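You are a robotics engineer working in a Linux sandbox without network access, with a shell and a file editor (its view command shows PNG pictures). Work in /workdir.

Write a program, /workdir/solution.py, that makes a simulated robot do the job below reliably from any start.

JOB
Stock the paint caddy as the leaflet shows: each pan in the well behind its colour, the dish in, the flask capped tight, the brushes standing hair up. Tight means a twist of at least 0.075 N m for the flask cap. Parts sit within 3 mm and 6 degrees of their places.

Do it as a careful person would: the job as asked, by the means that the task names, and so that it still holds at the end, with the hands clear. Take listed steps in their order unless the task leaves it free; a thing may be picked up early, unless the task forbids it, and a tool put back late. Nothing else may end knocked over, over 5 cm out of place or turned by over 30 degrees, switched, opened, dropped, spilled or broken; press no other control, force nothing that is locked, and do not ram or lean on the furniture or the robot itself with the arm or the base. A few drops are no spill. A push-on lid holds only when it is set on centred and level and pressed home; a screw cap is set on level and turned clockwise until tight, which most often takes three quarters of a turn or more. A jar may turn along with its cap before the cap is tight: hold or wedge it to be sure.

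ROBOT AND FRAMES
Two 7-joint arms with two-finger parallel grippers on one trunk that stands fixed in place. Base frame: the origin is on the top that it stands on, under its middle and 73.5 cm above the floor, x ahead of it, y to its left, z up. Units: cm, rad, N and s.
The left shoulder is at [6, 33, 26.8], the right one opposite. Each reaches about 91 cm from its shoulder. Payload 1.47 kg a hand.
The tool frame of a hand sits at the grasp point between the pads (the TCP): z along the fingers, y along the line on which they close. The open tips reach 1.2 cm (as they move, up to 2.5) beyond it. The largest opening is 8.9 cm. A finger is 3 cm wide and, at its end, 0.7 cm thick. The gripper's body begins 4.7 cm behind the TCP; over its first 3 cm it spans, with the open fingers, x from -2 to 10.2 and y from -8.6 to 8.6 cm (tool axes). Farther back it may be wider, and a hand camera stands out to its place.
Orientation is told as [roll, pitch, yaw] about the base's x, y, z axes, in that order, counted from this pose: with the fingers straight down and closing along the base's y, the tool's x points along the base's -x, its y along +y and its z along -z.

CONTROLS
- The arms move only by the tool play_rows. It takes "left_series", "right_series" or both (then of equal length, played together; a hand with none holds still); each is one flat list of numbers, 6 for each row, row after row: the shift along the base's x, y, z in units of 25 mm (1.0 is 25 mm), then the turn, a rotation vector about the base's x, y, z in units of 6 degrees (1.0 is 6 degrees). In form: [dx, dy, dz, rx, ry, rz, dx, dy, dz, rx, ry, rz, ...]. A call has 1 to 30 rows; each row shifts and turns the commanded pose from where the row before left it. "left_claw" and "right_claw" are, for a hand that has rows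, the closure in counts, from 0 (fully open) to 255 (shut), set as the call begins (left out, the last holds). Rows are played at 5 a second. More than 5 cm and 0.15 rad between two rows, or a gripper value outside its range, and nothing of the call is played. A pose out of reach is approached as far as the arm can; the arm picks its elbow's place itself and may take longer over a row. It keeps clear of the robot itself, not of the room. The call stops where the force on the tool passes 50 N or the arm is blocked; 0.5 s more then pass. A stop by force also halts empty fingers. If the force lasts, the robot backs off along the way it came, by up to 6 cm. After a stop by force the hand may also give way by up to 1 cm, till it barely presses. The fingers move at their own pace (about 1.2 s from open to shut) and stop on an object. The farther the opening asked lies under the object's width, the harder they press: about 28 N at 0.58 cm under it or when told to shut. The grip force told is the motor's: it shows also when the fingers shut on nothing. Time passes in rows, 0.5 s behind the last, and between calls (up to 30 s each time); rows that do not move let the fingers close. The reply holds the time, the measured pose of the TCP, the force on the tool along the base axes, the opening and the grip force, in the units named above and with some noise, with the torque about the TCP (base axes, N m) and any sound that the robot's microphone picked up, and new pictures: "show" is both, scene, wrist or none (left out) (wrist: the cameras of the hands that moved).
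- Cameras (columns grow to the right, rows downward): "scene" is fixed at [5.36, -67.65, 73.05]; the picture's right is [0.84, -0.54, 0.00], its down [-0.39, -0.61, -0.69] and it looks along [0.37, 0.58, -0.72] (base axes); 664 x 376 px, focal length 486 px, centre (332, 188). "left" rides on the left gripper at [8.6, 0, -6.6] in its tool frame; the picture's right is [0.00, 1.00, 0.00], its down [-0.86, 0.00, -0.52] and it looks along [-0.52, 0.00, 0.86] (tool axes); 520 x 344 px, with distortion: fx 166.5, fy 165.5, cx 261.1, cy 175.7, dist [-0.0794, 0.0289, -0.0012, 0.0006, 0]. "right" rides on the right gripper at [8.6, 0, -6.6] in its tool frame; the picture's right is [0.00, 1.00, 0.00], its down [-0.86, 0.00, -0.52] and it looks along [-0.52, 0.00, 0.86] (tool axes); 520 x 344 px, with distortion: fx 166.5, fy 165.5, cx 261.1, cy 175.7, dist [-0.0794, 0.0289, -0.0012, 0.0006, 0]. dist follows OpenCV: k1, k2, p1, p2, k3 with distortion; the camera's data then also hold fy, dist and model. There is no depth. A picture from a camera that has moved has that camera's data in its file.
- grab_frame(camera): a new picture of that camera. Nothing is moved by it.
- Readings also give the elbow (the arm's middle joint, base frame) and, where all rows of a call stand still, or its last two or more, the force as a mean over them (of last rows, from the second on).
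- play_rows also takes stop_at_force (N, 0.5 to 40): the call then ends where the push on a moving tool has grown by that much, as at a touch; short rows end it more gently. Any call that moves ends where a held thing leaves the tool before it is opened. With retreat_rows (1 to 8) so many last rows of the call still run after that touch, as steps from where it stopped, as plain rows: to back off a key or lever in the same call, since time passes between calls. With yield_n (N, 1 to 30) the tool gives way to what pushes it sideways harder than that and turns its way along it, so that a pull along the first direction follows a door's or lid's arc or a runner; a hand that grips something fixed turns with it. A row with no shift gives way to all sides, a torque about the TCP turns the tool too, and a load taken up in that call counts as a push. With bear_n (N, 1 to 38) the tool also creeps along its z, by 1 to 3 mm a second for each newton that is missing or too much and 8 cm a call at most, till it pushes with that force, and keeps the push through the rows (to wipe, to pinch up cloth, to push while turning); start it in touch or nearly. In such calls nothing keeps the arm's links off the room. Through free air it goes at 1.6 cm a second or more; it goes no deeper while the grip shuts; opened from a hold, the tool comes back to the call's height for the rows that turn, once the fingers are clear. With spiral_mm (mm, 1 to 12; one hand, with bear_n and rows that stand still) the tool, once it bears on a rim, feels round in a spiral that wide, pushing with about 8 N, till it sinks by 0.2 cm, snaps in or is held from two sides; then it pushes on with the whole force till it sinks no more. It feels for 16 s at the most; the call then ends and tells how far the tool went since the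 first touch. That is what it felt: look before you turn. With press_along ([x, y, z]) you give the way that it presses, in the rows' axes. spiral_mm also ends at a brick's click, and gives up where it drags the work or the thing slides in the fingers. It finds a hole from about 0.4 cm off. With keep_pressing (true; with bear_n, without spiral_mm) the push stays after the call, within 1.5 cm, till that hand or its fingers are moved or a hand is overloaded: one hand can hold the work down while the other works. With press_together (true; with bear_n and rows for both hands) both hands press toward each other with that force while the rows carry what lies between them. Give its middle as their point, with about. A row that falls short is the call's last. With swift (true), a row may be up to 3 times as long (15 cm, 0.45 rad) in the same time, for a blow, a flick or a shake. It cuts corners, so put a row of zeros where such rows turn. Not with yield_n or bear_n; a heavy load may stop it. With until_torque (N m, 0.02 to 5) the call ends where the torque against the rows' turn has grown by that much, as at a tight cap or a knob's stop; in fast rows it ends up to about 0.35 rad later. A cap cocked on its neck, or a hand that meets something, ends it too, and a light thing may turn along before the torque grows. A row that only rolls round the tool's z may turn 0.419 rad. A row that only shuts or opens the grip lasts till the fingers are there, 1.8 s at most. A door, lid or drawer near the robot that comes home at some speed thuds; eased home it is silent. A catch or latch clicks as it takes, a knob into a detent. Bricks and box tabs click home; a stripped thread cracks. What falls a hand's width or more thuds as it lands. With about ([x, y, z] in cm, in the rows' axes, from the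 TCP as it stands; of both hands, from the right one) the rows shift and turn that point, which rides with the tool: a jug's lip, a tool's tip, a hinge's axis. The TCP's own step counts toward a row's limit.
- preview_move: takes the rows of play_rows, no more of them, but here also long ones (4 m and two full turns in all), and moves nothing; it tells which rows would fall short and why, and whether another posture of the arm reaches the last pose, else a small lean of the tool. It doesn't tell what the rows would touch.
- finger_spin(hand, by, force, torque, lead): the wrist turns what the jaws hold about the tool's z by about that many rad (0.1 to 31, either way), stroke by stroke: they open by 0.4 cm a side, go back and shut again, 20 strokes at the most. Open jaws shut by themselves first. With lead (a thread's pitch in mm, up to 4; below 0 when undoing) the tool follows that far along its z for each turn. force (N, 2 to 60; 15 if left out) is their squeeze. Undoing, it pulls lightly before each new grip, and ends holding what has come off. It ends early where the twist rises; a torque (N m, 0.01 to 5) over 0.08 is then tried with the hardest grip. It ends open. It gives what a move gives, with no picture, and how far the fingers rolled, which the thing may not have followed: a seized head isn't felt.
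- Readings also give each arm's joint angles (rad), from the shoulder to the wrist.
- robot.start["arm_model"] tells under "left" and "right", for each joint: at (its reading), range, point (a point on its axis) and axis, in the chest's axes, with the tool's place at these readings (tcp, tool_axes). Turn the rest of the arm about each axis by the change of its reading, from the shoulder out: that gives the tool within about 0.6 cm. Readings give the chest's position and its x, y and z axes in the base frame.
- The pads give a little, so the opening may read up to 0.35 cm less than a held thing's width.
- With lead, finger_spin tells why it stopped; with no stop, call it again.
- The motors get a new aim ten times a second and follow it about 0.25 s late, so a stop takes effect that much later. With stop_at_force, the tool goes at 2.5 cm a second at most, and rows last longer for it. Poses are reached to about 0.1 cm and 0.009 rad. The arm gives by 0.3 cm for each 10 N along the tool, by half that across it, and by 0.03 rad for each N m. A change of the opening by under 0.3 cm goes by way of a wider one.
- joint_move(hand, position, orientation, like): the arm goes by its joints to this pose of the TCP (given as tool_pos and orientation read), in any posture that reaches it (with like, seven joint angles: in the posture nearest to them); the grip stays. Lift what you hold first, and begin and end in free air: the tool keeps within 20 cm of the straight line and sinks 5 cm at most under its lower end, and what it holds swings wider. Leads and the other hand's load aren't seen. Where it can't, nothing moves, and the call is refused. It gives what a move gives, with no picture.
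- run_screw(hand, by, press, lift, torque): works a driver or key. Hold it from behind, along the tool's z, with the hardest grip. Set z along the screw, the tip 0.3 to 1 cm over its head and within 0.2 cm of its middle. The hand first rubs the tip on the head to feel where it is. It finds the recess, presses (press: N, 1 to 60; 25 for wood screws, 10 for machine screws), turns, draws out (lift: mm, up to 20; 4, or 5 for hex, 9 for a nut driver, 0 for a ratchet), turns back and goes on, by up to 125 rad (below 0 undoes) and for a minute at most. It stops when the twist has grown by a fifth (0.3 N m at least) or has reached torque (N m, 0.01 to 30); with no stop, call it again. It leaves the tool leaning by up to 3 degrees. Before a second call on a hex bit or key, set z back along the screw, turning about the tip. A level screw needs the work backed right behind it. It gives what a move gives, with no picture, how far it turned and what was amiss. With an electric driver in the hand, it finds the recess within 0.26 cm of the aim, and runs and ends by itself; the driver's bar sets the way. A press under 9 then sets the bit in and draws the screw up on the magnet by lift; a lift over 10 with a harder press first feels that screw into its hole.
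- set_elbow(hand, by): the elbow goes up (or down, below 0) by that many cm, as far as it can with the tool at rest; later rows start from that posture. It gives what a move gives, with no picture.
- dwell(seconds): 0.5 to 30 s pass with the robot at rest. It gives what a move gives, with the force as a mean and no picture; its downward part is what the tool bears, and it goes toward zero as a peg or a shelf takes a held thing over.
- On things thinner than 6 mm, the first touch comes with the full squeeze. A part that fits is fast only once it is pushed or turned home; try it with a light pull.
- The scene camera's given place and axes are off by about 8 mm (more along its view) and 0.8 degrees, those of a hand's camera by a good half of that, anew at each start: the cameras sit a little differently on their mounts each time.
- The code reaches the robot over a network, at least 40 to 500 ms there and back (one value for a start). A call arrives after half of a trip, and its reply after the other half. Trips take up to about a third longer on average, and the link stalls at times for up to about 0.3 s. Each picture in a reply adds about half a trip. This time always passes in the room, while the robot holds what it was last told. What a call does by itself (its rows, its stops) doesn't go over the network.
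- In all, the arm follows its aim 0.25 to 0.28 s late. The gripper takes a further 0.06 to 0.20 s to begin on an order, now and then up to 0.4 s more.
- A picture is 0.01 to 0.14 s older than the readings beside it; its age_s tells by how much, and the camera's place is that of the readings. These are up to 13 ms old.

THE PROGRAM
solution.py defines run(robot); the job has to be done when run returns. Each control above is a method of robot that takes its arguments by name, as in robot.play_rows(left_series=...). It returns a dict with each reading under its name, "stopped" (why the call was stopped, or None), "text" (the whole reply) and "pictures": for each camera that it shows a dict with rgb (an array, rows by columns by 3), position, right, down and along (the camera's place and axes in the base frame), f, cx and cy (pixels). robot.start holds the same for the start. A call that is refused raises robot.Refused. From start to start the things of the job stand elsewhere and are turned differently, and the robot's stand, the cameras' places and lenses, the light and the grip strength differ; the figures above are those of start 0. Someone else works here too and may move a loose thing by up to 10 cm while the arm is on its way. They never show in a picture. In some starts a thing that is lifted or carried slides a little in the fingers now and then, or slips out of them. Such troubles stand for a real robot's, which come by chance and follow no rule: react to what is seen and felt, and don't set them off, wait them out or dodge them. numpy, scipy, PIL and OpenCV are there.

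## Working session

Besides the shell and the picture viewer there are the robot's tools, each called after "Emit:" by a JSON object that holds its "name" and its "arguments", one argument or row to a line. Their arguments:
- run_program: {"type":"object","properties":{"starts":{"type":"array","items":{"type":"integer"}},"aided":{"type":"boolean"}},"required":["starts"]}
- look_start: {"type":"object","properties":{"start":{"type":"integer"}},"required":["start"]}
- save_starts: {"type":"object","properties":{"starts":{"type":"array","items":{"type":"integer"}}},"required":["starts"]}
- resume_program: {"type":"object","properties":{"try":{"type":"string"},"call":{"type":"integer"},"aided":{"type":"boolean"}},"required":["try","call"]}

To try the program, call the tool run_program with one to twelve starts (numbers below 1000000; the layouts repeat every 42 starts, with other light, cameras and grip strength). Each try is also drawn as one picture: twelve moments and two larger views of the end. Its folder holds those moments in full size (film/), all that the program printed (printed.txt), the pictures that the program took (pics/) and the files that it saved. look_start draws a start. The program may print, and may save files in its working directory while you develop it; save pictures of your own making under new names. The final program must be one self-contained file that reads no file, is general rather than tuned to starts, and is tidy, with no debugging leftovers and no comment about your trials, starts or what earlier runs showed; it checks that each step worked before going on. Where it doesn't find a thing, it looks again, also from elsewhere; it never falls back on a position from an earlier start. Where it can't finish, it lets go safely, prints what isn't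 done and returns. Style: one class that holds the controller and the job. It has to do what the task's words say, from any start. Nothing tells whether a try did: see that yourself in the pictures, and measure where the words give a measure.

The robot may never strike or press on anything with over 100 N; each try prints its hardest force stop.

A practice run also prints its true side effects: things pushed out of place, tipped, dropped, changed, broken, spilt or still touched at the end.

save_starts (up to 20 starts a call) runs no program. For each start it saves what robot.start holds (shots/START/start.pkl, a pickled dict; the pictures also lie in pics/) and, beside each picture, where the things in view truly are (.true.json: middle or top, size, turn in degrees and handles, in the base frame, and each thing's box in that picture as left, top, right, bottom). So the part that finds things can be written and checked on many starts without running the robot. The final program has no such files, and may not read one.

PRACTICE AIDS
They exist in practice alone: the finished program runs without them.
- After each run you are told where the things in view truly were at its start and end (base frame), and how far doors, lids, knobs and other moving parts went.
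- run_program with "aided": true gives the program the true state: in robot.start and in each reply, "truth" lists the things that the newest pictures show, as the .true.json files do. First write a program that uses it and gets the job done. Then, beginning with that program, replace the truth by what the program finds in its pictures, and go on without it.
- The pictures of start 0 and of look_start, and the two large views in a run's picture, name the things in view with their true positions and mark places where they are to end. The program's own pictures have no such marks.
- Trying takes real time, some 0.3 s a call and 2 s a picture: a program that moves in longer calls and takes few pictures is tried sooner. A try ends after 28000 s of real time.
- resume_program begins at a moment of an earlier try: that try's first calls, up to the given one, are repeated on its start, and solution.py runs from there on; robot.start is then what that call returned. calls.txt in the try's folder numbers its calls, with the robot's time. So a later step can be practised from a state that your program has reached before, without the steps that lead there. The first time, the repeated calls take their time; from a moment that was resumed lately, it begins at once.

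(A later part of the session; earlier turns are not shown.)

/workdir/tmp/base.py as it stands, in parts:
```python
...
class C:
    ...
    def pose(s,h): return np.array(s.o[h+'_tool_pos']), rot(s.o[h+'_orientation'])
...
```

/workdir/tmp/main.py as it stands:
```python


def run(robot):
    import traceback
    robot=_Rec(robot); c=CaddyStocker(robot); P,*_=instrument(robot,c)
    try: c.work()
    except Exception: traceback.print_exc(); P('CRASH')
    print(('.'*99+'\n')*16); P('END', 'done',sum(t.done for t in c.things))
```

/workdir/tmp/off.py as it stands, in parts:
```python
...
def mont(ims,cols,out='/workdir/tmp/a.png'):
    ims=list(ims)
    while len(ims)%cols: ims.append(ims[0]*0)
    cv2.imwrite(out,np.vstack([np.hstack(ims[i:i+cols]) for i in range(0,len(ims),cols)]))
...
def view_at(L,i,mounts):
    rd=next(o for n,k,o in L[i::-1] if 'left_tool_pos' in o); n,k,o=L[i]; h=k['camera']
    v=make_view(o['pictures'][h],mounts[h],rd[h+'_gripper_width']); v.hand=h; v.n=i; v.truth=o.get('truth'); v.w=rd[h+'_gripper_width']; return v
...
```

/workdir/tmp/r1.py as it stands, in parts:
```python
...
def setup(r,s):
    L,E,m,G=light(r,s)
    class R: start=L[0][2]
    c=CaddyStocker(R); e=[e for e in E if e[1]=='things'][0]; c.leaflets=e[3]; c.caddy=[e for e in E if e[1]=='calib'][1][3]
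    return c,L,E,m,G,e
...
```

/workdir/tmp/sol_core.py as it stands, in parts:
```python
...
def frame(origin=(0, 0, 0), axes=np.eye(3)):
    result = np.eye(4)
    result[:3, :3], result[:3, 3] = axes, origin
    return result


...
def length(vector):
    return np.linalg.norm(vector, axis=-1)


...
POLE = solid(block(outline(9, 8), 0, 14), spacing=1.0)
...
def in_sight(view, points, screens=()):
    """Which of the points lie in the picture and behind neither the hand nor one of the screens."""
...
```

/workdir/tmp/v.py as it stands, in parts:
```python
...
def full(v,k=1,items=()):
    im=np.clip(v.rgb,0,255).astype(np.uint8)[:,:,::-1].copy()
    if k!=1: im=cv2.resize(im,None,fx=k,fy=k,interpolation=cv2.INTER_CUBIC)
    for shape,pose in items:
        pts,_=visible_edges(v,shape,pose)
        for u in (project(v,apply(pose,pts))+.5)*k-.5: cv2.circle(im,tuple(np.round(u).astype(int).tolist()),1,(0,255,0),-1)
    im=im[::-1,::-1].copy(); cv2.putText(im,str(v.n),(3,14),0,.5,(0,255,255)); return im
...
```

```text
[434 891s]   placed blue brush True 1 sc 0.48 miss 0.36 seat [31.67 -0.16  8.6 ] []
[434 891s] PLAN red brush ('left', array([22.58, -0.8 ,  3.7 , -0.5 ,  3.68]), 0.7, 2.1, '') dt 0.6
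[439 906s]   again red brush ok 1 [23.12 16.53  1.76] d [0.03 0.03] sc 0.52 miss 0.21 [([23.0, 16.5, 1.8], -105.0, 90)]
[442 910s]   hold A [ 0.   -0.01] 0.1 deg sc 0.50 ('true-est', array([ 0.18,  0.08, -0.1 ]), 90)
[447 922s]   hold B [-0.01 -0.02] 0.1 deg sc 0.51 ('true-est', array([-0.05, -0.01, -0.14]), 0)
[449 928s]   lower True err [-0.02 -0.05  0.07] pitch 1.07  he force on the tool changed by as muc
[453 932s]   placed red brush True 1 sc 0.57 miss 0.24 seat [31.29  5.84  8.6 ] [([31.2, 5.8, 8.6], -100.0, 0)]
[468 961s] REVIEW [26.3  -5.01  0.  ] changed [] missing [] dt 14.0
...................................................................................................
...................................................................................................
...................................................................................................
...................................................................................................
...................................................................................................
...................................................................................................
...................................................................................................
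...................................................................................................
...................................................................................................
...................................................................................................
...................................................................................................
...................................................................................................
...................................................................................................
...................................................................................................
...................................................................................................
...................................................................................................

[470 980s] END done 18

start 139: the program ran to its end; ended at 802 s after 438 calls; force stops 0; side effects: none; picture: runs/021_start139/film.png
truly, at the start (base frame, cm): paint caddy middle [24.1, -3.1, 1.4], turned -88.0 degrees; yellow paint pan middle [35.6, -27.2, 0.7], turned -58.0 degrees; orange paint pan middle [16.5, -23.4, 0.7], turned -112.0 degrees; red paint pan middle [40.1, -20.5, 0.7], turned 166.0 degrees; pink paint pan middle [30.3, -28.0, 0.7], turned -64.0 degrees; purple paint pan middle [46.9, -28.1, 0.7], turned -97.0 degrees; blue paint pan middle [21.7, -20.6, 0.7], turned -78.0 degrees; teal paint pan middle [26.2, -33.6, 0.7], turned -86.0 degrees; green paint pan middle [48.7, -24.0, 0.7], turned -97.0 degrees; beige paint pan middle [28.4, -21.8, 0.7], turned -137.0 degrees; brown paint pan middle [42.4, -34.4, 0.7], turned -69.0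 degrees; black paint pan middle [35.4, -22.2, 0.7], turned -90.0 degrees; mixing dish middle [41.0, -12.0, 0.9], turned -78.0 degrees; square water flask middle [43.2, -3.9, 3.1], turned -73.0 degrees; thin red brush middle [37.7, 18.9, 1.7], turned -104.0 degrees; medium blue brush middle [36.9, 15.4, 1.8], turned -104.0 degrees
truly, at the end (base frame, cm): paint caddy middle [24.1, -3.2, 1.4], turned -88.0 degrees; yellow paint pan middle [25.3, 8.1, 2.9], turned 92.0 degrees; orange paint pan middle [25.4, 5.3, 2.9], turned -88.0 degrees; red paint pan middle [25.5, 2.5, 2.9], turned -88.0 degrees; pink paint pan middle [25.7, -0.4, 2.9], turned 92.0 degrees; purple paint pan middle [25.7, -3.2, 2.9], turned 92.0 degrees; blue paint pan middle [25.8, -6.0, 2.9], turned -88.0 degrees; teal paint pan middle [19.8, 7.9, 2.9], turned 92.0 degrees; green paint pan middle [19.8, 5.1, 2.9], turned 92.0 degrees; beige paint pan middle [20.0, 2.3, 2.9], turned 92.0 degrees; brown paint pan middle [20.0, -0.5, 2.9], turned 91.0 degrees; grey paint pan middle [20.1, -3.3, 2.9], turned -88.0 degrees; black paint pan middle [20.2, -6.1, 2.9], turned 92.0 degrees; mixing dish middle [20.9, -12.4, 3.1], turned -98.0 degrees; square water flask middle [28.5, -12.1, 4.3], turned -179.0 degrees; thin red brush middle [29.5, 7.5, 8.6], turned -161.0 degrees
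1 
[399 718s]   lower True err [-0.   -0.    0.13] pitch 1.07  he force on the tool changed by as muc
[403 722s]   placed blue brush True 1 sc 0.58 miss 0.37 seat [29.69  1.43  8.6 ] []
[403 722s] PLAN red brush ('left', array([33.44, -0.43,  3.62, -0.5 ,  3.33]), 0.7, 2.1, '') dt 0.5
[408 735s]   again red brush ok 1 [37.72 18.86  1.68] d [-0.02  0.1 ] sc 0.53 miss 0.15 [([37.7, 18.9, 1.8], -104.0, 90)]
[411 739s]   hold A [ 0.12 -0.06] 0.5 deg sc 0.54 ('true-est', array([-0.11, -0.1 ,  0.1 ]), 90)
[415 749s]   hold B [0.04 0.06] -0.3 deg sc 0.52 ('true-est', array([0.03, 0.  , 0.05]), 1)
[417 754s]   lower True err [-0.01 -0.01 -0.11] pitch 1.07  he force on the tool changed by as muc
[421 758s]   placed red brush True 1 sc 0.62 miss 0.27 seat [29.56  7.42  8.6 ] [([29.5, 7.5, 8.6], -161.0, 0)]
[436 782s] REVIEW [24.09 -3.2   0.  ] changed [] missing [] dt 16.9
...................................................................................................
...................................................................................................
...................................................................................................
...................................................................................................
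...................................................................................................
...................................................................................................
...................................................................................................
...................................................................................................
...................................................................................................
...................................................................................................
...................................................................................................
...................................................................................................
...................................................................................................
...................................................................................................
...................................................................................................
...................................................................................................

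[438 802s] END done 18

start 140: the program ran to its end; ended at 775 s after 431 calls; force stops 0; side effects: none; picture: runs/021_start140/film.png
truly, at the start (base frame, cm): paint caddy middle [27.5, -3.8, 1.4], turned -81.0 degrees; yellow paint pan middle [33.9, -28.2, 0.7], turned -96.0 degrees; orange paint pan middle [21.4, -32.5, 0.7], turned -65.0 degrees; red paint pan middle [44.1, -23.2, 0.7], turned -84.0 degrees; pink paint pan middle [28.1, -27.4, 0.7], turned -92.0 degrees; purple paint pan middle [44.3, -34.2, 0.7], turned -76.0 degrees; blue paint pan middle [14.0, -18.8, 0.7], turned -120.0 degrees; teal paint pan middle [21.7, -22.0, 0.7], turned 174.0 degrees; green paint pan middle [44.1, -27.3, 0.7], turned -85.0 degrees; beige paint pan middle [31.0, -21.2, 0.7], turned -96.0 degrees; brown paint pan middle [35.4, -33.0, 0.7], turned -92.0 degrees; grey paint pan middle [14.9, -25.8, 0.7], turned -81.0 degrees; black paint pan middle [38.7, -23.7, 0.7], turned 154.0 degrees; mixing dish middle [43.2, -12.7, 0.9], turned -90.0 degrees; square water flask middle [42.6, -5.3, 3.1], turned 125.0 degrees; thin red brush middle [32.8, 18.3, 1.7], turned -88.0 degrees
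truly, at the end (base frame, cm): paint caddy middle [27.6, -3.8, 1.4], turned -81.0 degrees; yellow paint pan middle [27.4, 7.5, 2.9], turned -81.0 degrees; orange paint pan middle [27.9, 4.7, 2.9], turned 99.0 degrees; red paint pan middle [28.3, 1.9, 2.9], turned -81.0 degrees; pink paint pan middle [28.7, -0.8, 2.9], turned -81.0 degrees; purple paint pan middle [29.1, -3.5, 2.9], turned -81.0 degrees; blue paint pan middle [29.6, -6.3, 2.9], turned -81.0 degrees; green paint pan middle [22.4, 3.8, 2.9], turned 99.0 degrees; beige paint pan middle [22.8, 1.1, 2.9], turned 99.0 degrees; brown paint pan middle [23.2, -1.7, 2.9], turned 99.0 degrees; grey paint pan middle [23.6, -4.5, 2.9], turned 99.0 degrees; black paint pan middle [24.1, -7.2, 2.9], turned -81.0 degrees; mixing dish middle [25.6, -13.3, 3.1], turned 3.0 degrees; square water flask middle [33.1, -12.1, 4.3], turned 9.0 degrees; thin red brush middle [31.3, 7.8, 8.6], turned -94.0 degrees; medium blue brush middle [32.5, 1.6, 8.6], turned -156.0 degrees
 
[390 689s]   lower True err [-0.01 -0.02  0.06] pitch 1.07  he force on the tool changed by as muc
[394 692s]   placed blue brush True 1 sc 0.56 miss 0.39 seat [32.51  1.52  8.6 ] []
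[394 692s] PLAN red brush ('left', array([29.47, -0.52,  3.68, -0.5 ,  3.7 ]), 0.7, 2.1, '') dt 0.6
[399 706s]   again red brush ok 1 [32.8  18.37  1.74] d [-0.08  0.09] sc 0.55 miss 0.20 [([32.8, 18.3, 1.8], -88.0, 90)]
[402 710s]   hold A [-0.05 -0.05] 0.4 deg sc 0.55 ('true-est', array([ 0.11,  0.05, -0.08]), 90)
[407 721s]   hold B [0.01 0.05] -0.1 deg sc 0.51 ('true-est', array([-0.04,  0.09, -0.08]), 0)
[409 726s]   lower True err [ 0.04 -0.08  0.05] pitch 1.07  he force on the tool changed by as muc
[413 729s]   placed red brush True 1 sc 0.41 miss 0.25 seat [31.58  7.54  8.6 ] [([31.4, 7.6, 8.6], -94.0, 2)]
[428 755s] REVIEW [27.61 -3.73  0.  ] changed [] missing [] dt 16.9
...................................................................................................
...................................................................................................
...................................................................................................
...................................................................................................
...................................................................................................
...................................................................................................
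...................................................................................................
...................................................................................................
...................................................................................................
...................................................................................................
...................................................................................................
...................................................................................................
...................................................................................................
...................................................................................................
...................................................................................................
...................................................................................................

[430 775s] END done 18

start 142: the program ran to its end; ended at 1462 s after 566 calls; force stops 0; side effects: none; picture: runs/021_start142/film.png
truly, at the start (base frame, cm): paint caddy middle [25.1, -3.3, 1.4], turned -94.0 degrees; yellow paint pan middle [41.0, -17.8, 0.7], turned -99.0 degrees; orange paint pan middle [19.2, -33.9, 0.7], turned -70.0 degrees; red paint pan middle [36.0, -27.1, 0.7], turned -87.0 degrees; pink paint pan middle [29.5, -28.2, 0.7], turned -88.0 degrees; purple paint pan middle [43.1, -23.0, 0.7], turned -122.0 degrees; teal paint pan middle [28.5, -33.1, 0.7], turned -91.0 degrees; green paint pan middle [43.5, -30.0, 0.7], turned -72.0 degrees; beige paint pan middle [21.6, -22.7, 0.7], turned -98.0 degrees; brown paint pan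 middle [36.3, -32.5, 0.7], turned -100.0 degrees; grey paint pan middle [22.0, -27.6, 0.7], turned -81.0 degrees; black paint pan middle [30.4, -23.3, 0.7], turned -129.0 degrees; mixing dish middle [39.1, -11.0, 0.9], turned -99.0 degrees; square water flask middle [38.4, -3.3, 3.1], turned -150.0 degrees; thin red brush middle [37.1, 19.7, 1.7], turned -77.0 degrees; medium blue brush middle [37.9, 16.2, 1.8], turned -77.0 degrees
truly, at the end (base frame, cm): paint caddy middle [19.7, -1.0, 1.4], turned -93.0 degrees; yellow paint pan middle [21.9, 10.2, 2.9], turned 87.0 degrees; orange paint pan middle [21.8, 7.3, 2.9], turned -94.0 degrees; red paint pan middle [21.6, 4.5, 2.9], turned 87.0 degrees; pink paint pan middle [21.5, 1.8, 2.9], turned -93.0 degrees; purple paint pan middle [21.3, -1.0, 2.9], turned 87.0 degrees; blue paint pan middle [21.1, -3.9, 2.9], turned 87.0 degrees; teal paint pan middle [16.4, 10.5, 2.9], turned -93.0 degrees; green paint pan middle [16.2, 7.6, 2.9], turned -93.0 degrees; beige paint pan middle [35.5, -19.0, 0.7], turned 30.0 degrees; brown paint pan middle [15.9, 2.0, 2.9], turned -93.0 degrees; grey paint pan middle [34.0, -31.0, 0.7], turned 0.0 degrees; black paint pan middle [15.5, -3.5, 2.9], turned 87.0 degrees; mixing dish middle [15.6, -9.8, 3.1], turned -44.0 degrees; square water flask middle [23.2, -10.3, 4.3], turned 175.0 degrees; thin red brush middle [26.0, 9.2, 8.6], turned -169.0 degrees
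3,  0.3 ,  2.55,  0.  ,  2.32]), 3.2, 4.6, ('STAGE', array([ 35.5, -19. ]))) dt 92.3
[528 1323s]   again beige pan ok 1 [ 41.48 -22.05   0.72] d [-0.03  0.03] sc 0.42 miss 0.10 [([41.5, -22.0, 0.7], -30.0, 0)]
[531 1328s]   hold A [-0.06 -0.  ] 0.0 deg sc 0.31 ('true-est', array([ 0.05, -0.  , -0.03]), 0)
[535 1336s]   hold B [ 0.   -0.03] 0.0 deg sc 0.37 ('true-est', array([ 0.03, -0.03,  0.03]), 1)
[537 1339s]   lower True err [-0.03 -0.02 -0.04] pitch 0.00  he force on the tool changed by as muc
[539 1342s]   SET ASIDE
[539 1342s] PLAN beige pan None dt 98.2
[552 1392s] REVIEW [19.68 -0.94  0.  ] changed [] missing [] dt 14.1
[552 1392s] PLAN grey pan None dt 101.0
[552 1392s] PLAN beige pan None dt 92.0
[564 1443s] REVIEW [19.69 -0.96  0.  ] changed [] missing [] dt 13.4
Not done: the grey pan is not in its place.
Not done: the beige pan is not in its place.
...................................................................................................
...................................................................................................
...................................................................................................
...................................................................................................
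...................................................................................................
...................................................................................................
...................................................................................................
...................................................................................................
...................................................................................................
...................................................................................................
...................................................................................................
...................................................................................................
...................................................................................................
...................................................................................................
...................................................................................................
...................................................................................................

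[566 1462s] END done 16

start 143: the program ran to its end; ended at 870 s after 480 calls; force stops 0; side effects: none; picture: runs/021_start143/film.png
truly, at the start (base frame, cm): paint caddy middle [27.0, -3.0, 1.4], turned -83.0 degrees; yellow paint pan middle [34.5, -27.4, 0.7], turned -88.0 degrees; orange paint pan middle [12.6, -25.5, 0.7], turned -65.0 degrees; red paint pan middle [46.5, -22.3, 0.7], turned -104.0 degrees; pink paint pan middle [29.6, -28.3, 0.7], turned -93.0 degrees; purple paint pan middle [43.4, -32.9, 0.7], turned -71.0 degrees; teal paint pan middle [21.3, -22.1, 0.7], turned -105.0 degrees; green paint pan middle [40.8, -23.8, 0.7], turned -100.0 degrees; beige paint pan middle [26.2, -22.4, 0.7], turned -7.0 degrees; brown paint pan middle [30.5, -33.4, 0.7], turned -86.0 degrees; black paint pan middle [20.7, -27.4, 0.7], turned -88.0 degrees; mixing dish middle [41.0, -14.8, 0.9], turned -107.0 degrees; square water flask middle [40.4, -2.5, 3.1], turned -96.0 degrees; thin red brush middle [28.9, 19.6, 1.7], turned -81.0 degrees; medium blue brush middle [29.4, 16.1, 1.8], turned -81.0 degrees; thick black brush middle [28.3, 23.1, 1.9], turned -81.0 degrees
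truly, at the end (base frame, cm): paint caddy middle [27.0, -3.0, 1.4], turned -83.0 degrees; yellow paint pan middle [27.2, 8.2, 2.9], turned 97.0 degrees; orange paint pan middle [27.6, 5.5, 2.9], turned 97.0 degrees; red paint pan middle [27.9, 2.7, 2.9], turned -83.0 degrees; pink paint pan middle [28.2, -0.1, 2.9], turned -84.0 degrees; purple paint pan middle [28.6, -2.9, 2.9], turned 96.0 degrees; blue paint pan middle [28.8, -5.6, 2.9], turned 97.0 degrees; green paint pan middle [22.0, 4.9, 2.9], turned 97.0 degrees; beige paint pan middle [22.3, 2.1, 2.9], turned -83.0 degrees; brown paint pan middle [22.6, -0.7, 2.9], turned 96.0 degrees; grey paint pan middle [23.0, -3.4, 2.9], turned -84.0 degrees; black paint pan middle [23.3, -6.3, 2.9], turned -83.0 degrees; mixing dish middle [24.5, -12.4, 3.1], turned 138.0 degrees; square water flask middle [32.1, -11.6, 4.3], turned 97.0 degrees; thin red brush middle [31.6, 7.9, 8.6], turned -98.0 degrees; medium blue brush middle [32.1, 2.1, 8.6], turned -159.0 degrees
d B [-0.01  0.01] 0.1 deg sc 0.51 
[431 772s]   lower True err [ 0.02 -0.    0.22] pitch 1.06  he force on the tool changed by as muc
[435 776s]   placed blue brush True 1 sc 0.43 miss 0.37 seat [32.08  2.09  8.6 ] []
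[435 776s] PLAN red brush ('left', array([25.55, -0.56,  3.69, -0.5 ,  3.86]), 0.7, 2.1, '') dt 0.6
[440 790s]   again red brush ok 1 [28.84 19.58  1.75] d [-0.12 -0.06] sc 0.52 miss 0.18 [([28.9, 19.6, 1.8], -81.0, 90)]
[443 794s]   hold A [-0.19 -0.05] 0.4 deg sc 0.55 ('true-est', array([ 0.11, -0.  , -0.12]), 90)
[448 805s]   hold B [0.01 0.24] -0.1 deg sc 0.49 ('true-est', array([-0.27, -0.07, -0.34]), 1)
[451 812s]   lower True err [ 0.02 -0.08  0.35] pitch 1.07 PRESS 
[455 816s]   placed red brush True 1 sc 0.23 miss 0.31 seat [31.31  8.09  8.6 ] [([31.6, 7.9, 8.6], -98.0, 2)]
[477 851s] REVIEW [26.83 -2.99  0.  ] changed [] missing [] dt 16.3
...................................................................................................
...................................................................................................
...................................................................................................
...................................................................................................
...................................................................................................
...................................................................................................
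...................................................................................................
...................................................................................................
...................................................................................................
...................................................................................................
...................................................................................................
...................................................................................................
...................................................................................................
...................................................................................................
...................................................................................................
...................................................................................................

[479 870s] END done 18

start 144: the program ran to its end; ended at 907 s after 432 calls; force stops 0; side effects: none; picture: runs/021_start144/film.png
truly, at the start (base frame, cm): paint caddy middle [27.5, -4.0, 1.4], turned -90.0 degrees; yellow paint pan middle [34.7, -27.1, 0.7], turned -110.0 degrees; orange paint pan middle [14.9, -20.4, 0.7], turned -93.0 degrees; red paint pan middle [40.8, -18.9, 0.7], turned -123.0 degrees; pink paint pan middle [26.3, -26.8, 0.7], turned -123.0 degrees; purple paint pan middle [41.6, -35.0, 0.7], turned -96.0 degrees; blue paint pan middle [9.8, -18.1, 0.7], turned -152.0 degrees; teal paint pan middle [26.9, -32.4, 0.7], turned -98.0 degrees; green paint pan middle [43.5, -28.7, 0.7], turned -83.0 degrees; beige paint pan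 middle [25.5, -22.0, 0.7], turned -86.0 degrees; brown paint pan middle [33.3, -32.9, 0.7], turned -79.0 degrees; grey paint pan middle [15.6, -16.5, 0.7], turned -97.0 degrees; black paint pan middle [31.8, -22.6, 0.7], turned -78.0 degrees; mixing dish middle [41.6, -11.4, 0.9], turned 138.0 degrees; square water flask middle [42.3, -3.5, 3.1], turned -75.0 degrees; thin red brush middle [32.7, 18.7, 1.7], turned -80.0 degrees
truly, at the end (base frame, cm): paint caddy middle [27.5, -4.0, 1.4], turned -90.0 degrees; yellow paint pan middle [29.1, 7.2, 2.9], turned 89.0 degrees; orange paint pan middle [29.1, 4.4, 2.9], turned -90.0 degrees; red paint pan middle [29.1, 1.6, 2.9], turned 90.0 degrees; pink paint pan middle [29.1, -1.2, 2.9], turned 90.0 degrees; purple paint pan middle [29.2, -4.0, 2.9], turned 90.0 degrees; blue paint pan middle [29.1, -6.9, 2.9], turned -90.0 degrees; teal paint pan middle [23.6, 7.2, 2.9], turned -91.0 degrees; green paint pan middle [23.6, 4.4, 2.9], turned 90.0 degrees; beige paint pan middle [23.6, 1.6, 2.9], turned -90.0 degrees; brown paint pan middle [23.5, -1.2, 2.9], turned 90.0 degrees; grey paint pan middle [23.6, -4.0, 2.9], turned 90.0 degrees; black paint pan middle [23.5, -6.8, 2.9], turned 90.0 degrees; mixing dish middle [24.0, -13.2, 3.1], turned 81.0 degrees; square water flask middle [31.6, -13.1, 4.3], turned -179.0 degrees; thin red brush middle [33.3, 6.5, 8.6], turned -165.0 degrees
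brush True 1 sc 0.51 miss 0.36 seat [33.35  0.47  8.6 ] []
[397 821s] PLAN red brush ('left', array([29.37, -0.52,  3.67, -0.5 ,  3.83]), 0.7, 2.1, '') dt 0.6
[402 836s]   again red brush ok 1 [32.76 18.71  1.74] d [-0.11  0.07] sc 0.50 miss 0.16 [([32.7, 18.7, 1.8], -80.0, 90)]
[405 841s]   hold A [-0.04 -0.04] 0.4 deg sc 0.57 ('true-est', array([ 0.11, -0.03,  0.04]), 90)
[409 852s]   hold B [-0.01 -0.01] 0.1 deg sc 0.53 ('true-est', array([-0.  ,  0.06, -0.1 ]), 0)
[409 852s]   caddy True (array([27.54, -4.07,  0.  ]), -90.2)
[411 858s]   lower True err [ 0.02 -0.06  0.04] pitch 1.06  he force on the tool changed by as muc
[415 862s]   placed red brush True 1 sc 0.66 miss 0.28 seat [33.28  6.41  8.6 ] [([33.3, 6.5, 8.6], -165.0, 0)]
[430 888s]   caddy True (array([27.57, -3.98,  0.  ]), -90.3)
[430 888s] REVIEW [27.54 -4.07  0.  ] changed [] missing [] dt 14.1
...................................................................................................
...................................................................................................
...................................................................................................
...................................................................................................
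...................................................................................................
...................................................................................................
...................................................................................................
...................................................................................................
...................................................................................................
...................................................................................................
...................................................................................................
...................................................................................................
...................................................................................................
...................................................................................................
...................................................................................................
...................................................................................................

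[432 906s] END done 18

start 148: the program ran to its end; ended at 1116 s after 494 calls; force stops 0; side effects: none; picture: runs/021_start148/film.png
truly, at the start (base frame, cm): paint caddy middle [24.1, -3.8, 1.4], turned -88.0 degrees; yellow paint pan middle [34.5, -28.7, 0.7], turned -87.0 degrees; orange paint pan middle [13.3, -22.7, 0.7], turned -118.0 degrees; red paint pan middle [45.3, -19.6, 0.7], turned -99.0 degrees; pink paint pan middle [27.6, -26.9, 0.7], turned -94.0 degrees; purple paint pan middle [46.3, -29.9, 0.7], turned 0.0 degrees; blue paint pan middle [18.7, -20.8, 0.7], turned -104.0 degrees; teal paint pan middle [17.4, -33.9, 0.7], turned -112.0 degrees; green paint pan middle [29.4, -32.0, 0.7], turned -89.0 degrees; beige paint pan middle [25.8, -22.3, 0.7], turned -127.0 degrees; brown paint pan middle [41.8, -24.0, 0.7], turned -103.0 degrees; grey paint pan middle [22.4, -29.7, 0.7], turned -88.0 degrees; black paint pan middle [36.8, -23.6, 0.7], turned -168.0 degrees; mixing dish middle [42.9, -12.4, 0.9], turned -67.0 degrees; square water flask middle [42.9, -3.2, 3.1], turned -20.0 degrees; thin red brush middle [27.7, 19.8, 1.7], turned -86.0 degrees
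truly, at the end (base frame, cm): paint caddy middle [24.2, -3.7, 1.4], turned -88.0 degrees; yellow paint pan middle [25.5, 7.6, 2.9], turned 91.0 degrees; orange paint pan middle [25.5, 4.8, 2.9], turned -88.0 degrees; red paint pan middle [25.6, 2.0, 2.9], turned -88.0 degrees; pink paint pan middle [25.7, -0.8, 2.9], turned -88.0 degrees; purple paint pan middle [25.7, -3.6, 2.9], turned 92.0 degrees; blue paint pan middle [25.8, -6.4, 2.9], turned -88.0 degrees; teal paint pan middle [19.9, 7.4, 2.9], turned 92.0 degrees; green paint pan middle [20.0, 4.6, 2.9], turned -88.0 degrees; beige paint pan middle [20.0, 1.8, 2.9], turned -88.0 degrees; brown paint pan middle [20.1, -0.9, 2.9], turned 92.0 degrees; grey paint pan middle [20.2, -3.7, 2.9], turned -88.0 degrees; black paint pan middle [20.3, -6.5, 2.9], turned -88.0 degrees; mixing dish middle [21.0, -12.8, 3.1], turned 25.0 degrees; square water flask middle [28.5, -12.6, 4.3], turned -177.0 degrees; thin red brush middle [29.7, 7.3, 8.6], turned -164.0 degrees
20s]   lower True err [-0.03  0.    0.22] pitch 1.07  he force on the tool changed by as muc
[459 1024s]   placed blue brush True 1 sc 0.56 miss 0.38 seat [29.71  0.98  8.6 ] []
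[459 1024s] PLAN red brush ('left', array([24.31, -0.58,  3.78, -0.5 ,  3.8 ]), 0.7, 2.1, '') dt 0.5
[464 1040s]   again red brush ok 1 [27.81 19.79  1.84] d [0.15 0.1 ] sc 0.51 miss 0.21 [([27.7, 19.8, 1.8], -86.0, 90)]
[467 1045s]   hold A [-0.08  0.03] -0.2 deg sc 0.49 ('true-est', array([ 0.15,  0.02, -0.14]), 90)
[471 1057s]   hold B [ 0.02 -0.04] -0.2 deg sc 0.53 ('true-est', array([-0.14, -0.03, -0.16]), 0)
[473 1063s]   lower True err [0.04 0.   0.15] pitch 1.08  he force on the tool changed by as muc
[477 1068s]   placed red brush True 1 sc 0.34 miss 0.36 seat [29.52  6.98  8.6 ] [([29.7, 7.3, 8.6], -164.0, 3)]
[492 1098s] REVIEW [24.16 -3.7   0.  ] changed [] missing [] dt 12.9
...................................................................................................
...................................................................................................
...................................................................................................
...................................................................................................
...................................................................................................
...................................................................................................
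...................................................................................................
...................................................................................................
...................................................................................................
...................................................................................................
...................................................................................................
...................................................................................................
...................................................................................................
...................................................................................................
...................................................................................................
...................................................................................................

[494 1116s] END done 18
```

```bash
cd /workdir; sed -i "s/'\\\\n')\*16/'\\\\n')*25/" tmp/main.py; grep -c "\*25" tmp/main.py; sort -k4 -n -r tmp/memlog.txt | head -3; cat tmp/odd.sh; sed -n '/PLAN blue pan/,$p' runs/021_start142/printed.txt | grep -v "^\.\.\." | grep -v "again.*ok\|hold A\|hold B\|placed.*True 1\|lower True" | cut -c1-200 | head -90
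```

```text
1
05:51:26 Mem: 3987 2484 1059 13 709 1502 298128 280704 276160
05:51:46 Mem: 3987 2481 1069 13 702 1505 302508 302164 281708
05:52:06 Mem: 3987 2472 1100 13 680 1514 300700 299292 299228
#!/bin/bash
# odd lines of a run
grep -E "FAILED|LOST|UNSEATED|PERCHED|UNTRACKED|REVIEW|SET ASIDE|STAGE|None|STOP|SOUND|REFUSED|PRESS|SPIRAL|CRASH|Error|Not done|END|found;" /workdir/runs/$1/printed.txt | sed 's/array(//g; s/he force on the tool changed by as muc.*//; s/np.False_/F/g; s/np.True_/T/g' | cut -c1-${2:-230}
[68 111s] PLAN blue pan ('right', array([24.53,  1.36,  3.63, -0.5 ,  0.93]), 2.0, 5.6, '') dt 3.9
[92 188s]   SET ASIDE
[92 188s] PLAN blue pan ('right', array([31.96,  0.4 ,  3.18,  0.  ,  2.22]), 3.2, 4.6, '') dt 0.6
[103 207s]   caddy UNTRACKED (array([25.13, -3.3 ,  0.  ]), -94.3)
[115 225s] CADDY right {} 4 (array([19.66, -0.99,  0.  ]), -93.3, 'tilt', 0.0) [-0.071, -0.114, -0.075, -0.002, -0.002, 0.008]
[119 235s]   caddy True (array([19.68, -0.97,  0.  ]), -93.3)
[124 242s] PLAN purple pan ('right', array([38.43,  0.26,  3.17,  0.  ,  0.73]), 3.2, 4.6, '') dt 0.7
[142 275s] PLAN pink pan ('right', array([23.91,  0.2 ,  3.17,  0.  ,  4.56]), 3.2, 4.6, '') dt 0.7
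[160 304s] PLAN red pan ('right', array([30.6 ,  0.19,  3.17,  0.  ,  1.37]), 3.2, 4.6, '') dt 0.7
[177 334s] PLAN orange pan ('right', array([13.65, -0.13,  3.42,  0.9 ,  5.21]), 3.2, 4.6, '') dt 10.5
[196 381s] PLAN yellow pan ('right', array([38.2 ,  0.41,  3.17,  0.  ,  1.01]), 3.2, 4.6, '') dt 0.7
[214 416s] PLAN black pan ('right', array([26.22,  0.38,  3.21,  0.  ,  5.15]), 2.0, 3.4, '') dt 1.7
[231 448s] PLAN grey pan ('right', array([16.9 ,  0.32,  3.3 , -0.3 ,  2.99]), 2.0, 3.4, ('STAGE', array([ 32.5, -22. ]))) dt 36.1
[248 508s]   SET ASIDE
[248 508s] PLAN grey pan None dt 106.7
[248 508s] PLAN brown pan ('right', array([30.34,  0.02,  3.21,  0.  ,  2.92]), 2.0, 3.4, '') dt 1.3
[265 564s] PLAN beige pan ('right', array([18.73,  0.59,  2.88, -0.3 ,  3.97]), 3.2, 4.6, ('STAGE', array([ 41.5, -22. ]))) dt 40.4
[282 625s]   SET ASIDE
[282 625s] PLAN beige pan ('left', array([64.58, -0.97,  3.53,  0.75,  2.02]), 3.2, 4.6, '') dt 97.5
[297 692s]   travel FAILED left [16.12  6.83  7.95  0.75  1.51] [16.3   6.6  18.64  0.74  1.51] None None
[297 692s]   put FAILED w 3.22 None
[305 710s]   SET ASIDE
[320 738s] REVIEW [16.    4.84  2.2 ] changed [] missing [] dt 2.7
[320 738s] PLAN beige pan None dt 90.8
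[320 738s] PLAN green pan ('right', array([37.56,  0.08,  3.21,  0.  ,  3.33]), 2.0, 3.4, '') dt 1.1
[338 800s] PLAN teal pan ('right', array([22.47,  0.  ,  3.59, -0.5 ,  4.69]), 3.2, 4.6, '') dt 2.9
[354 832s]   lower FAILED err [-0.01  0.05  0.41] pitch -0.50 PRESS 
[378 866s] REVIEW [19.68 -0.95  0.  ] changed [] missing [] dt 3.6
[378 866s] PLAN grey pan ('right', array([28.66,  0.39,  2.55,  0.  ,  1.7 ]), 3.2, 4.6, ('STAGE', array([ 34., -31.]))) dt 109.6
[394 924s]   SET ASIDE
[394 924s] PLAN grey pan None dt 99.9
[394 924s] PLAN beige pan None dt 90.5
[394 924s] PLAN dish ('right', array([39.74,  0.59,  3.06,  0.  ,  1.57]), 5.55, 7.0, '') dt 0.9
[411 981s] PLAN flask ('right', array([44.  ,  0.74,  4.58,  0.  ,  4.51]), 3.4, 4.8, '') dt 0.3
[428 1009s] PLAN cap ('right', array([52.63,  0.87,  2.55,  0.  ,  3.28]), 2.85, 4.3, '') dt 0.3
[444 1117s]   tighten True the twist at the wrist rose to the torque asked for 0.14 2 [ 23.22 -10.32   9.12]
[446 1118s] PLAN black brush ('left', array([30.79, -0.34,  3.85, -0.5 ,  3.7 ]), 1.1, 2.5, '') dt 0.4
[467 1163s] PLAN blue brush ('left', array([35.07, -0.51,  3.89, -0.5 ,  3.88]), 0.9, 2.3, '') dt 0.5
[485 1204s] PLAN red brush ('left', array([32.75, -0.43,  3.71, -0.5 ,  3.8 ]), 0.7, 2.1, '') dt 0.4
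[519 1273s] REVIEW [19.69 -0.96  0.  ] changed [] missing [] dt 12.8
[519 1273s] PLAN grey pan None dt 103.6
[519 1273s] PLAN beige pan ('right', array([37.13,  0.3 ,  2.55,  0.  ,  2.32]), 3.2, 4.6, ('STAGE', array([ 35.5, -19. ]))) dt 92.3
[539 1342s]   SET ASIDE
[539 1342s] PLAN beige pan None dt 98.2
[552 1392s] REVIEW [19.68 -0.94  0.  ] changed [] missing [] dt 14.1
[552 1392s] PLAN grey pan None dt 101.0
[552 1392s] PLAN beige pan None dt 92.0
[564 1443s] REVIEW [19.69 -0.96  0.  ] changed [] missing [] dt 13.4
Not done: the grey pan is not in its place.
Not done: the beige pan is not in its place.

[566 1462s] END done 16
```

View /workdir/runs/021_start142/film.png

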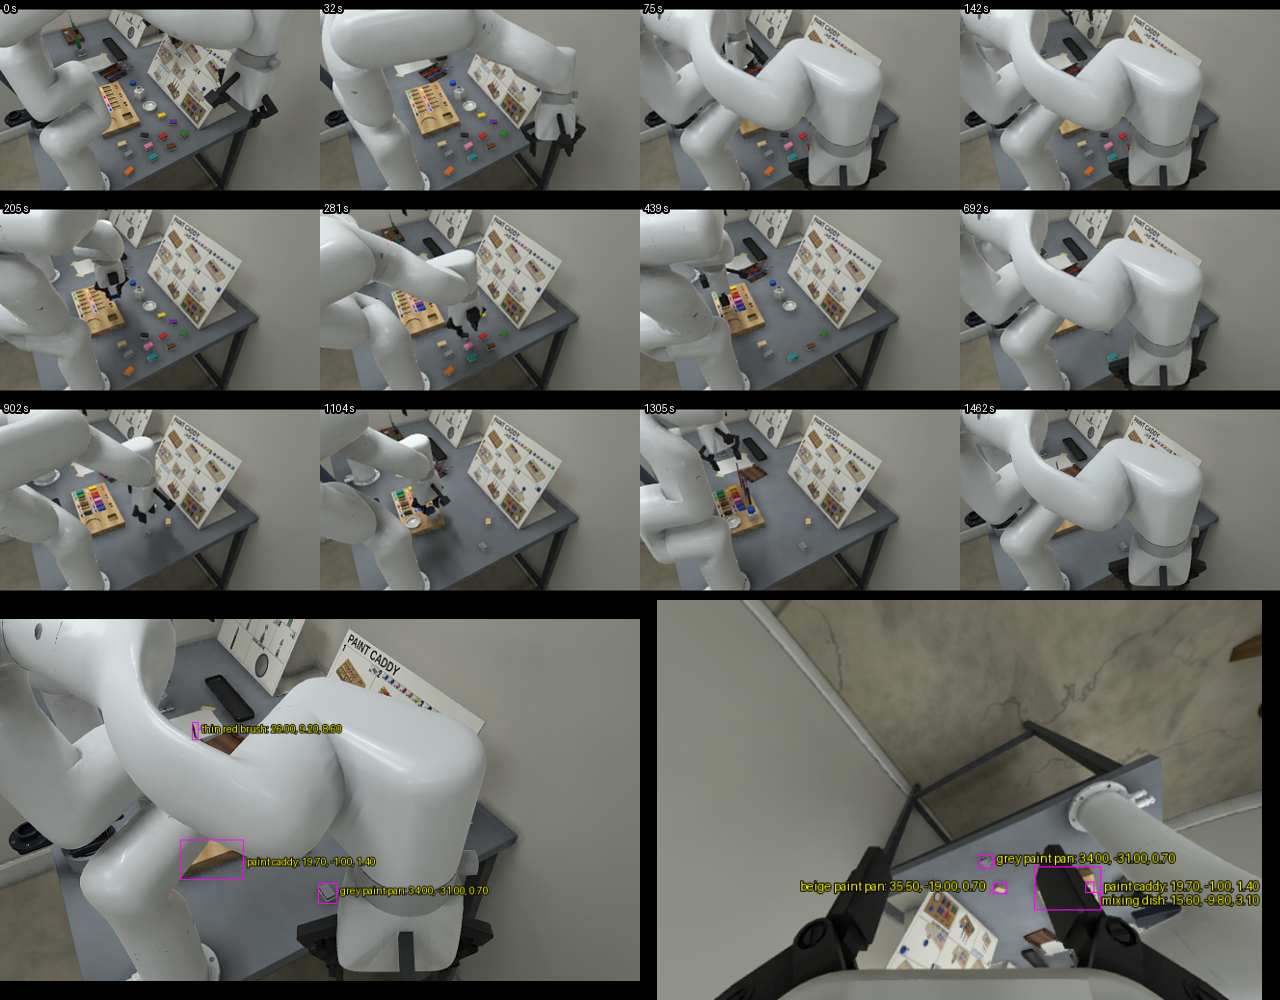

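```bash
cd /workdir; for d in runs/01[5-9]* runs/02*; do echo -n "$d: "; grep "CADDY" $d/printed.txt | sed 's/.*array(\[\([^]]*\)\]), \([-0-9.]*\).*/\1 \2/' | sed -n '1p;$p' | tr '\n' '|'; echo; done 2>/dev/null | awk '{print}' | cut -c1-120; ls runs/021_start142 runs/021_start142/film
```

```text
runs/015_start0: 
runs/015_start12: 
runs/015_start19: 
runs/015_start23: 
runs/015_start5: 
runs/015_start7: 
runs/016_start43: 27.21, -2.35,  0.   95.1|27.17, -2.32,  0.   95.2|
runs/016_start47:  23.29, -33.53,   0.   -85.4| 23.3 , -33.58,   0.   -85.1|
runs/016_start54:  23.2 , -24.79,   0.   -79.3| 23.24, -24.75,   0.   -79.2|
runs/016_start57: 23.8 , -4.58,  0.   -93.1|23.8 , -4.57,  0.   -92.7|
runs/016_start67: 25.77, -4.3 ,  0.   -89.4|25.75, -4.25,  0.   -89.2|
runs/016_start74:  24.28, -13.18,   0.   -102.8| 24.28, -13.19,   0.   -103.2|
runs/017_start57: 
runs/018_start47:  23.28, -33.54,   0.   -85.3| 23.36, -33.56,   0.   -85.0|
runs/018_start50:  26.79, -14.6 ,   0.   -98.5| 25.05, -13.51,   0.   -95.9|
runs/018_start54:  23.2 , -24.78,   0.   -79.4| 23.21, -24.75,   0.   -79.2|
runs/018_start57: 23.8 , -4.58,  0.   -93.0|22.72, -4.24,  0.   -89.6|
runs/018_start63: 28.84, -3.9 ,  0.   -90.7|25.62, -4.1 ,  0.   -86.0|
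runs/018_start74:  24.29, -13.17,   0.   -103.0| 23.23, -13.62,   0.   -100.9|
runs/019_start43: 27.22, -2.35,  0.   95.1|27.47, -2.15,  0.   95.3|
runs/019_start50:  26.79, -14.6 ,   0.   -98.4| 26.77, -14.6 ,   0.   -98.4|
runs/019_start54:  23.19, -24.78,   0.   -79.4| 22.62, -24.73,   0.   -79.7|
runs/019_start57: 23.8 , -4.55,  0.   -93.2|23.81, -4.56,  0.   -92.9|
runs/019_start63: 28.82, -3.89,  0.   -90.7|28.83, -3.88,  0.   -91.0|
runs/019_start74:  24.3 , -13.14,   0.   -103.2| 24.29, -13.2 ,   0.   -103.3|
runs/020_start101: 26.98, -3.  ,  0.   -83.4|26.93, -3.  ,  0.   -83.2|
runs/020_start104:  27.09, -14.88,   0.   -91.3| 27.1 , -14.88,   0.   -91.3|
runs/020_start107: 22.98, -3.47,  0.   -110.6|22.95, -3.51,  0.   -110.2|
runs/020_start112: 29.23, -3.76,  0.   -87.2|29.23, -3.78,  0.   -86.9|
runs/020_start118: 27.02, -4.2 ,  0.   -86.0|26.99, -4.18,  0.   -85.7|
runs/020_start120: 25.26, -2.45,  0.   -94.0|25.26, -2.43,  0.   -93.8|
runs/020_start122: 27.46, -4.5 ,  0.   -82.9|27.45, -4.54,  0.   -82.7|
runs/020_start124: 25.18, -1.83,  0.   -89.3|25.14, -1.82,  0.   -89.4|
runs/020_start84: 25.7 , -3.52,  0.   102.9|25.68, -3.5 ,  0.   102.9|
runs/020_start87: 27.64, -3.19,  0.   -89.7|27.63, -3.21,  0.   -89.2|
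runs/020_start88:  25.9 , -12.86,   0.   -80.7| 25.98, -12.91,   0.   -80.9|
runs/020_start93: 26.26, -3.9 ,  0.   -102.5|26.29, -3.91,  0.   -103.0|
runs/021_start132: 23.38, -4.76,  0.   -102.1|23.34, -4.75,  0.   -102.2|
runs/021_start136: 25.21, -3.71,  0.   -100.4|25.21, -3.73,  0.   -100.4|
runs/021_start137: 26.11, -5.05,  0.   -86.8|26.1 , -5.03,  0.   -86.7|
runs/021_start139: 24.05, -3.12,  0.   -88.1|24.04, -3.13,  0.   -88.3|
runs/021_start140: 27.52, -3.75,  0.   -81.0|27.5 , -3.72,  0.   -80.8|
runs/021_start142: 25.13, -3.34,  0.   -94.0|19.66, -0.99,  0.   -93.3|
runs/021_start143: 26.91, -3.03,  0.   -83.5|26.91, -3.06,  0.   -83.6|
runs/021_start144: 27.51, -4.  ,  0.   -90.2|27.5 , -4.02,  0.   -89.9|
runs/021_start148: 24.1 , -3.74,  0.   -87.9|24.06, -3.74,  0.   -87.8|
runs/021_start142:
calls.txt
ev.pkl
film
film.png
log.pkl
pics
printed.txt
solution.py

runs/021_start142/film:
00_0s.png
01_32s.png
02_75s.png
03_142s.png
04_205s.png
05_281s.png
06_439s.png
07_692s.png
08_902s.png
09_1104s.png
10_1305s.png
11_1462s.png
```

```bash
cd /workdir/tmp; cat v.py | head -50; cat > pole.py <<'EOF'
from r1 import *
import sys
c,L,E,m,G,e=setup(*sys.argv[1].split('_'))
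res=[]
for g in G:
    v=view_at(L,g,m); p=np.array([[4,0,3.],[8,0,0],[0,6,0],[0,-6,0]])
    if in_sight(v,p).all(): res.append((length(v.pose[:3,3]-p[0]),g,v.pose[:3,3].round(0)))
res.sort(key=lambda r:r[0]); print(res[:40])
EOF
python3 pole.py 021_142
```

```text
import sys; sys.path.insert(0,'/workdir/tmp')
from off import *
def getrun(r,s):
    L,d=loadrun(r,s); E=[]
    f=open(d+'/ev.pkl','rb')
    while True:
        try: E.append(pickle.load(f))
        except Exception: break
    mounts={'left':np.zeros(6),'right':np.zeros(6)}
    for e in E:
        if e[1]=='calib': mounts[e[2]]=e[4]
    return L,E,views_of(L,mounts),mounts
def full(v,k=1,items=()):
    im=np.clip(v.rgb,0,255).astype(np.uint8)[:,:,::-1].copy()
    if k!=1: im=cv2.resize(im,None,fx=k,fy=k,interpolation=cv2.INTER_CUBIC)
    for shape,pose in items:
        pts,_=visible_edges(v,shape,pose)
        for u in (project(v,apply(pose,pts))+.5)*k-.5: cv2.circle(im,tuple(np.round(u).astype(int).tolist()),1,(0,255,0),-1)
    im=im[::-1,::-1].copy(); cv2.putText(im,str(v.n),(3,14),0,.5,(0,255,255)); return im
def texts(L,a,b):
    for i in range(a,b+1):
        n,k,o=L[i]; kk={x:(y if not isinstance(y,list) or len(y)<8 else len(y)//6) for x,y in k.items()}
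        h='left' if any('left' in str(x) for x in list(k.keys())+[k.get('hand',''),k.get('camera','')]) else 'right'
        print(i,n,kk,*( [o['t'],o[h+'_tool_pos'],'F',o[h+'_wrist_force'],'M',o[h+'_moment'],'w',o[h+'_gripper_width'],o[h+'_grip_force'],o['stopped'],o.get('sound','')] if h+'_tool_pos' in o else []))
if __name__=='__main__':
    r,s=sys.argv[1],sys.argv[2]; L,E,V,m=getrun(r,s)
    a,b=map(int,sys.argv[3:5]); texts(L,a,b)
    ims=[full(v) for v in V if a<=v.n<=b]
    if ims: mont(ims,min(3,len(ims)))
[(np.float64(22.82795558532434), 142, array([22.,  8., 15.])), (np.float64(23.55053608249582), 154, array([22., 10., 14.])), (np.float64(23.800873060465783), 160, array([22., 10., 15.])), (np.float64(24.872289969624727), 172, array([22., 13., 14.])), (np.float64(25.5192701032032), 370, array([22.,  8., 20.])), (np.float64(25.70690938471145), 177, array([22., 13., 15.])), (np.float64(25.952837614668304), 357, array([17., 21.,  9.])), (np.float64(25.97003040090355), 351, array([17., 22.,  9.])), (np.float64(26.428867582816753), 314, array([15.,  8., 26.])), (np.float64(27.763723490323404), 363, array([17., 23., 10.])), (np.float64(27.911930333677123), 378, array([22., -3., 24.])), (np.float64(27.975126735170836), 467, array([26.,  4., 20.])), (np.float64(28.30233939496454), 438, array([28., -3., 18.])), (np.float64(28.677610547507218), 208, array([22., 19., 14.])), (np.float64(28.69909593719049), 317, array([15., -1., 29.])), (np.float64(28.927465258873667), 214, array([22., 19., 15.])), (np.float64(28.96120116926484), 461, array([26.,  1., 22.])), (np.float64(29.956675627704104), 485, array([26., 11., 20.])), (np.float64(30.024904539613093), 109, array([29.,  5., 20.])), (np.float64(30.11173889130935), 479, array([26.,  8., 22.])), (np.float64(30.12430061990075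), 32, array([29.,  5., 20.])), (np.float64(30.551266844575842), 375, array([19., -4., 30.])), (np.float64(31.156828923293585), 115, array([29., -4., 22.])), (np.float64(31.23553595423724), 38, array([29., -4., 22.])), (np.float64(31.284210101474685), 546, array([22.,  8., 28.])), (np.float64(31.317737687851036), 558, array([22.,  8., 28.])), (np.float64(31.32632202505467), 513, array([22.,  8., 28.])), (np.float64(31.720621729748874), 446, array([ 23., -19.,  19.])), (np.float64(31.785434836565365), 549, array([20.,  1., 30.])), (np.float64(31.78645904971633), 516, array([20.,  1., 30.])), (np.float64(31.826146072565038), 561, array([20.,  1., 31.])), (np.float64(32.2386429510221), 498, array([27., 13., 22.])), (np.float64(32.59253184591486), 504, array([27., 16., 20.])), (np.float64(34.03085622047875), 59, array([25., -4., 29.])), (np.float64(38.44490237066497), 240, array([ 32., -26.,   7.])), (np.float64(39.52506285788538), 237, array([ 33., -26.,  10.])), (np.float64(46.642347495320955), 88, array([ 47., -19.,   7.]))]
```

```bash
cd /workdir/tmp; cat > pole2.py <<'EOF'
from r1 import *
c,L,E,m,G,e=setup('021','142')
ims=[]
for g in (142,370,314,378,357,59):
    v=view_at(L,g,m); v.n=g; ims.append(full(v,1,[(POLE,frame((2,0,0)))]))
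mont(ims,3)
EOF
python3 pole2.py
```

```text
(no output)
```

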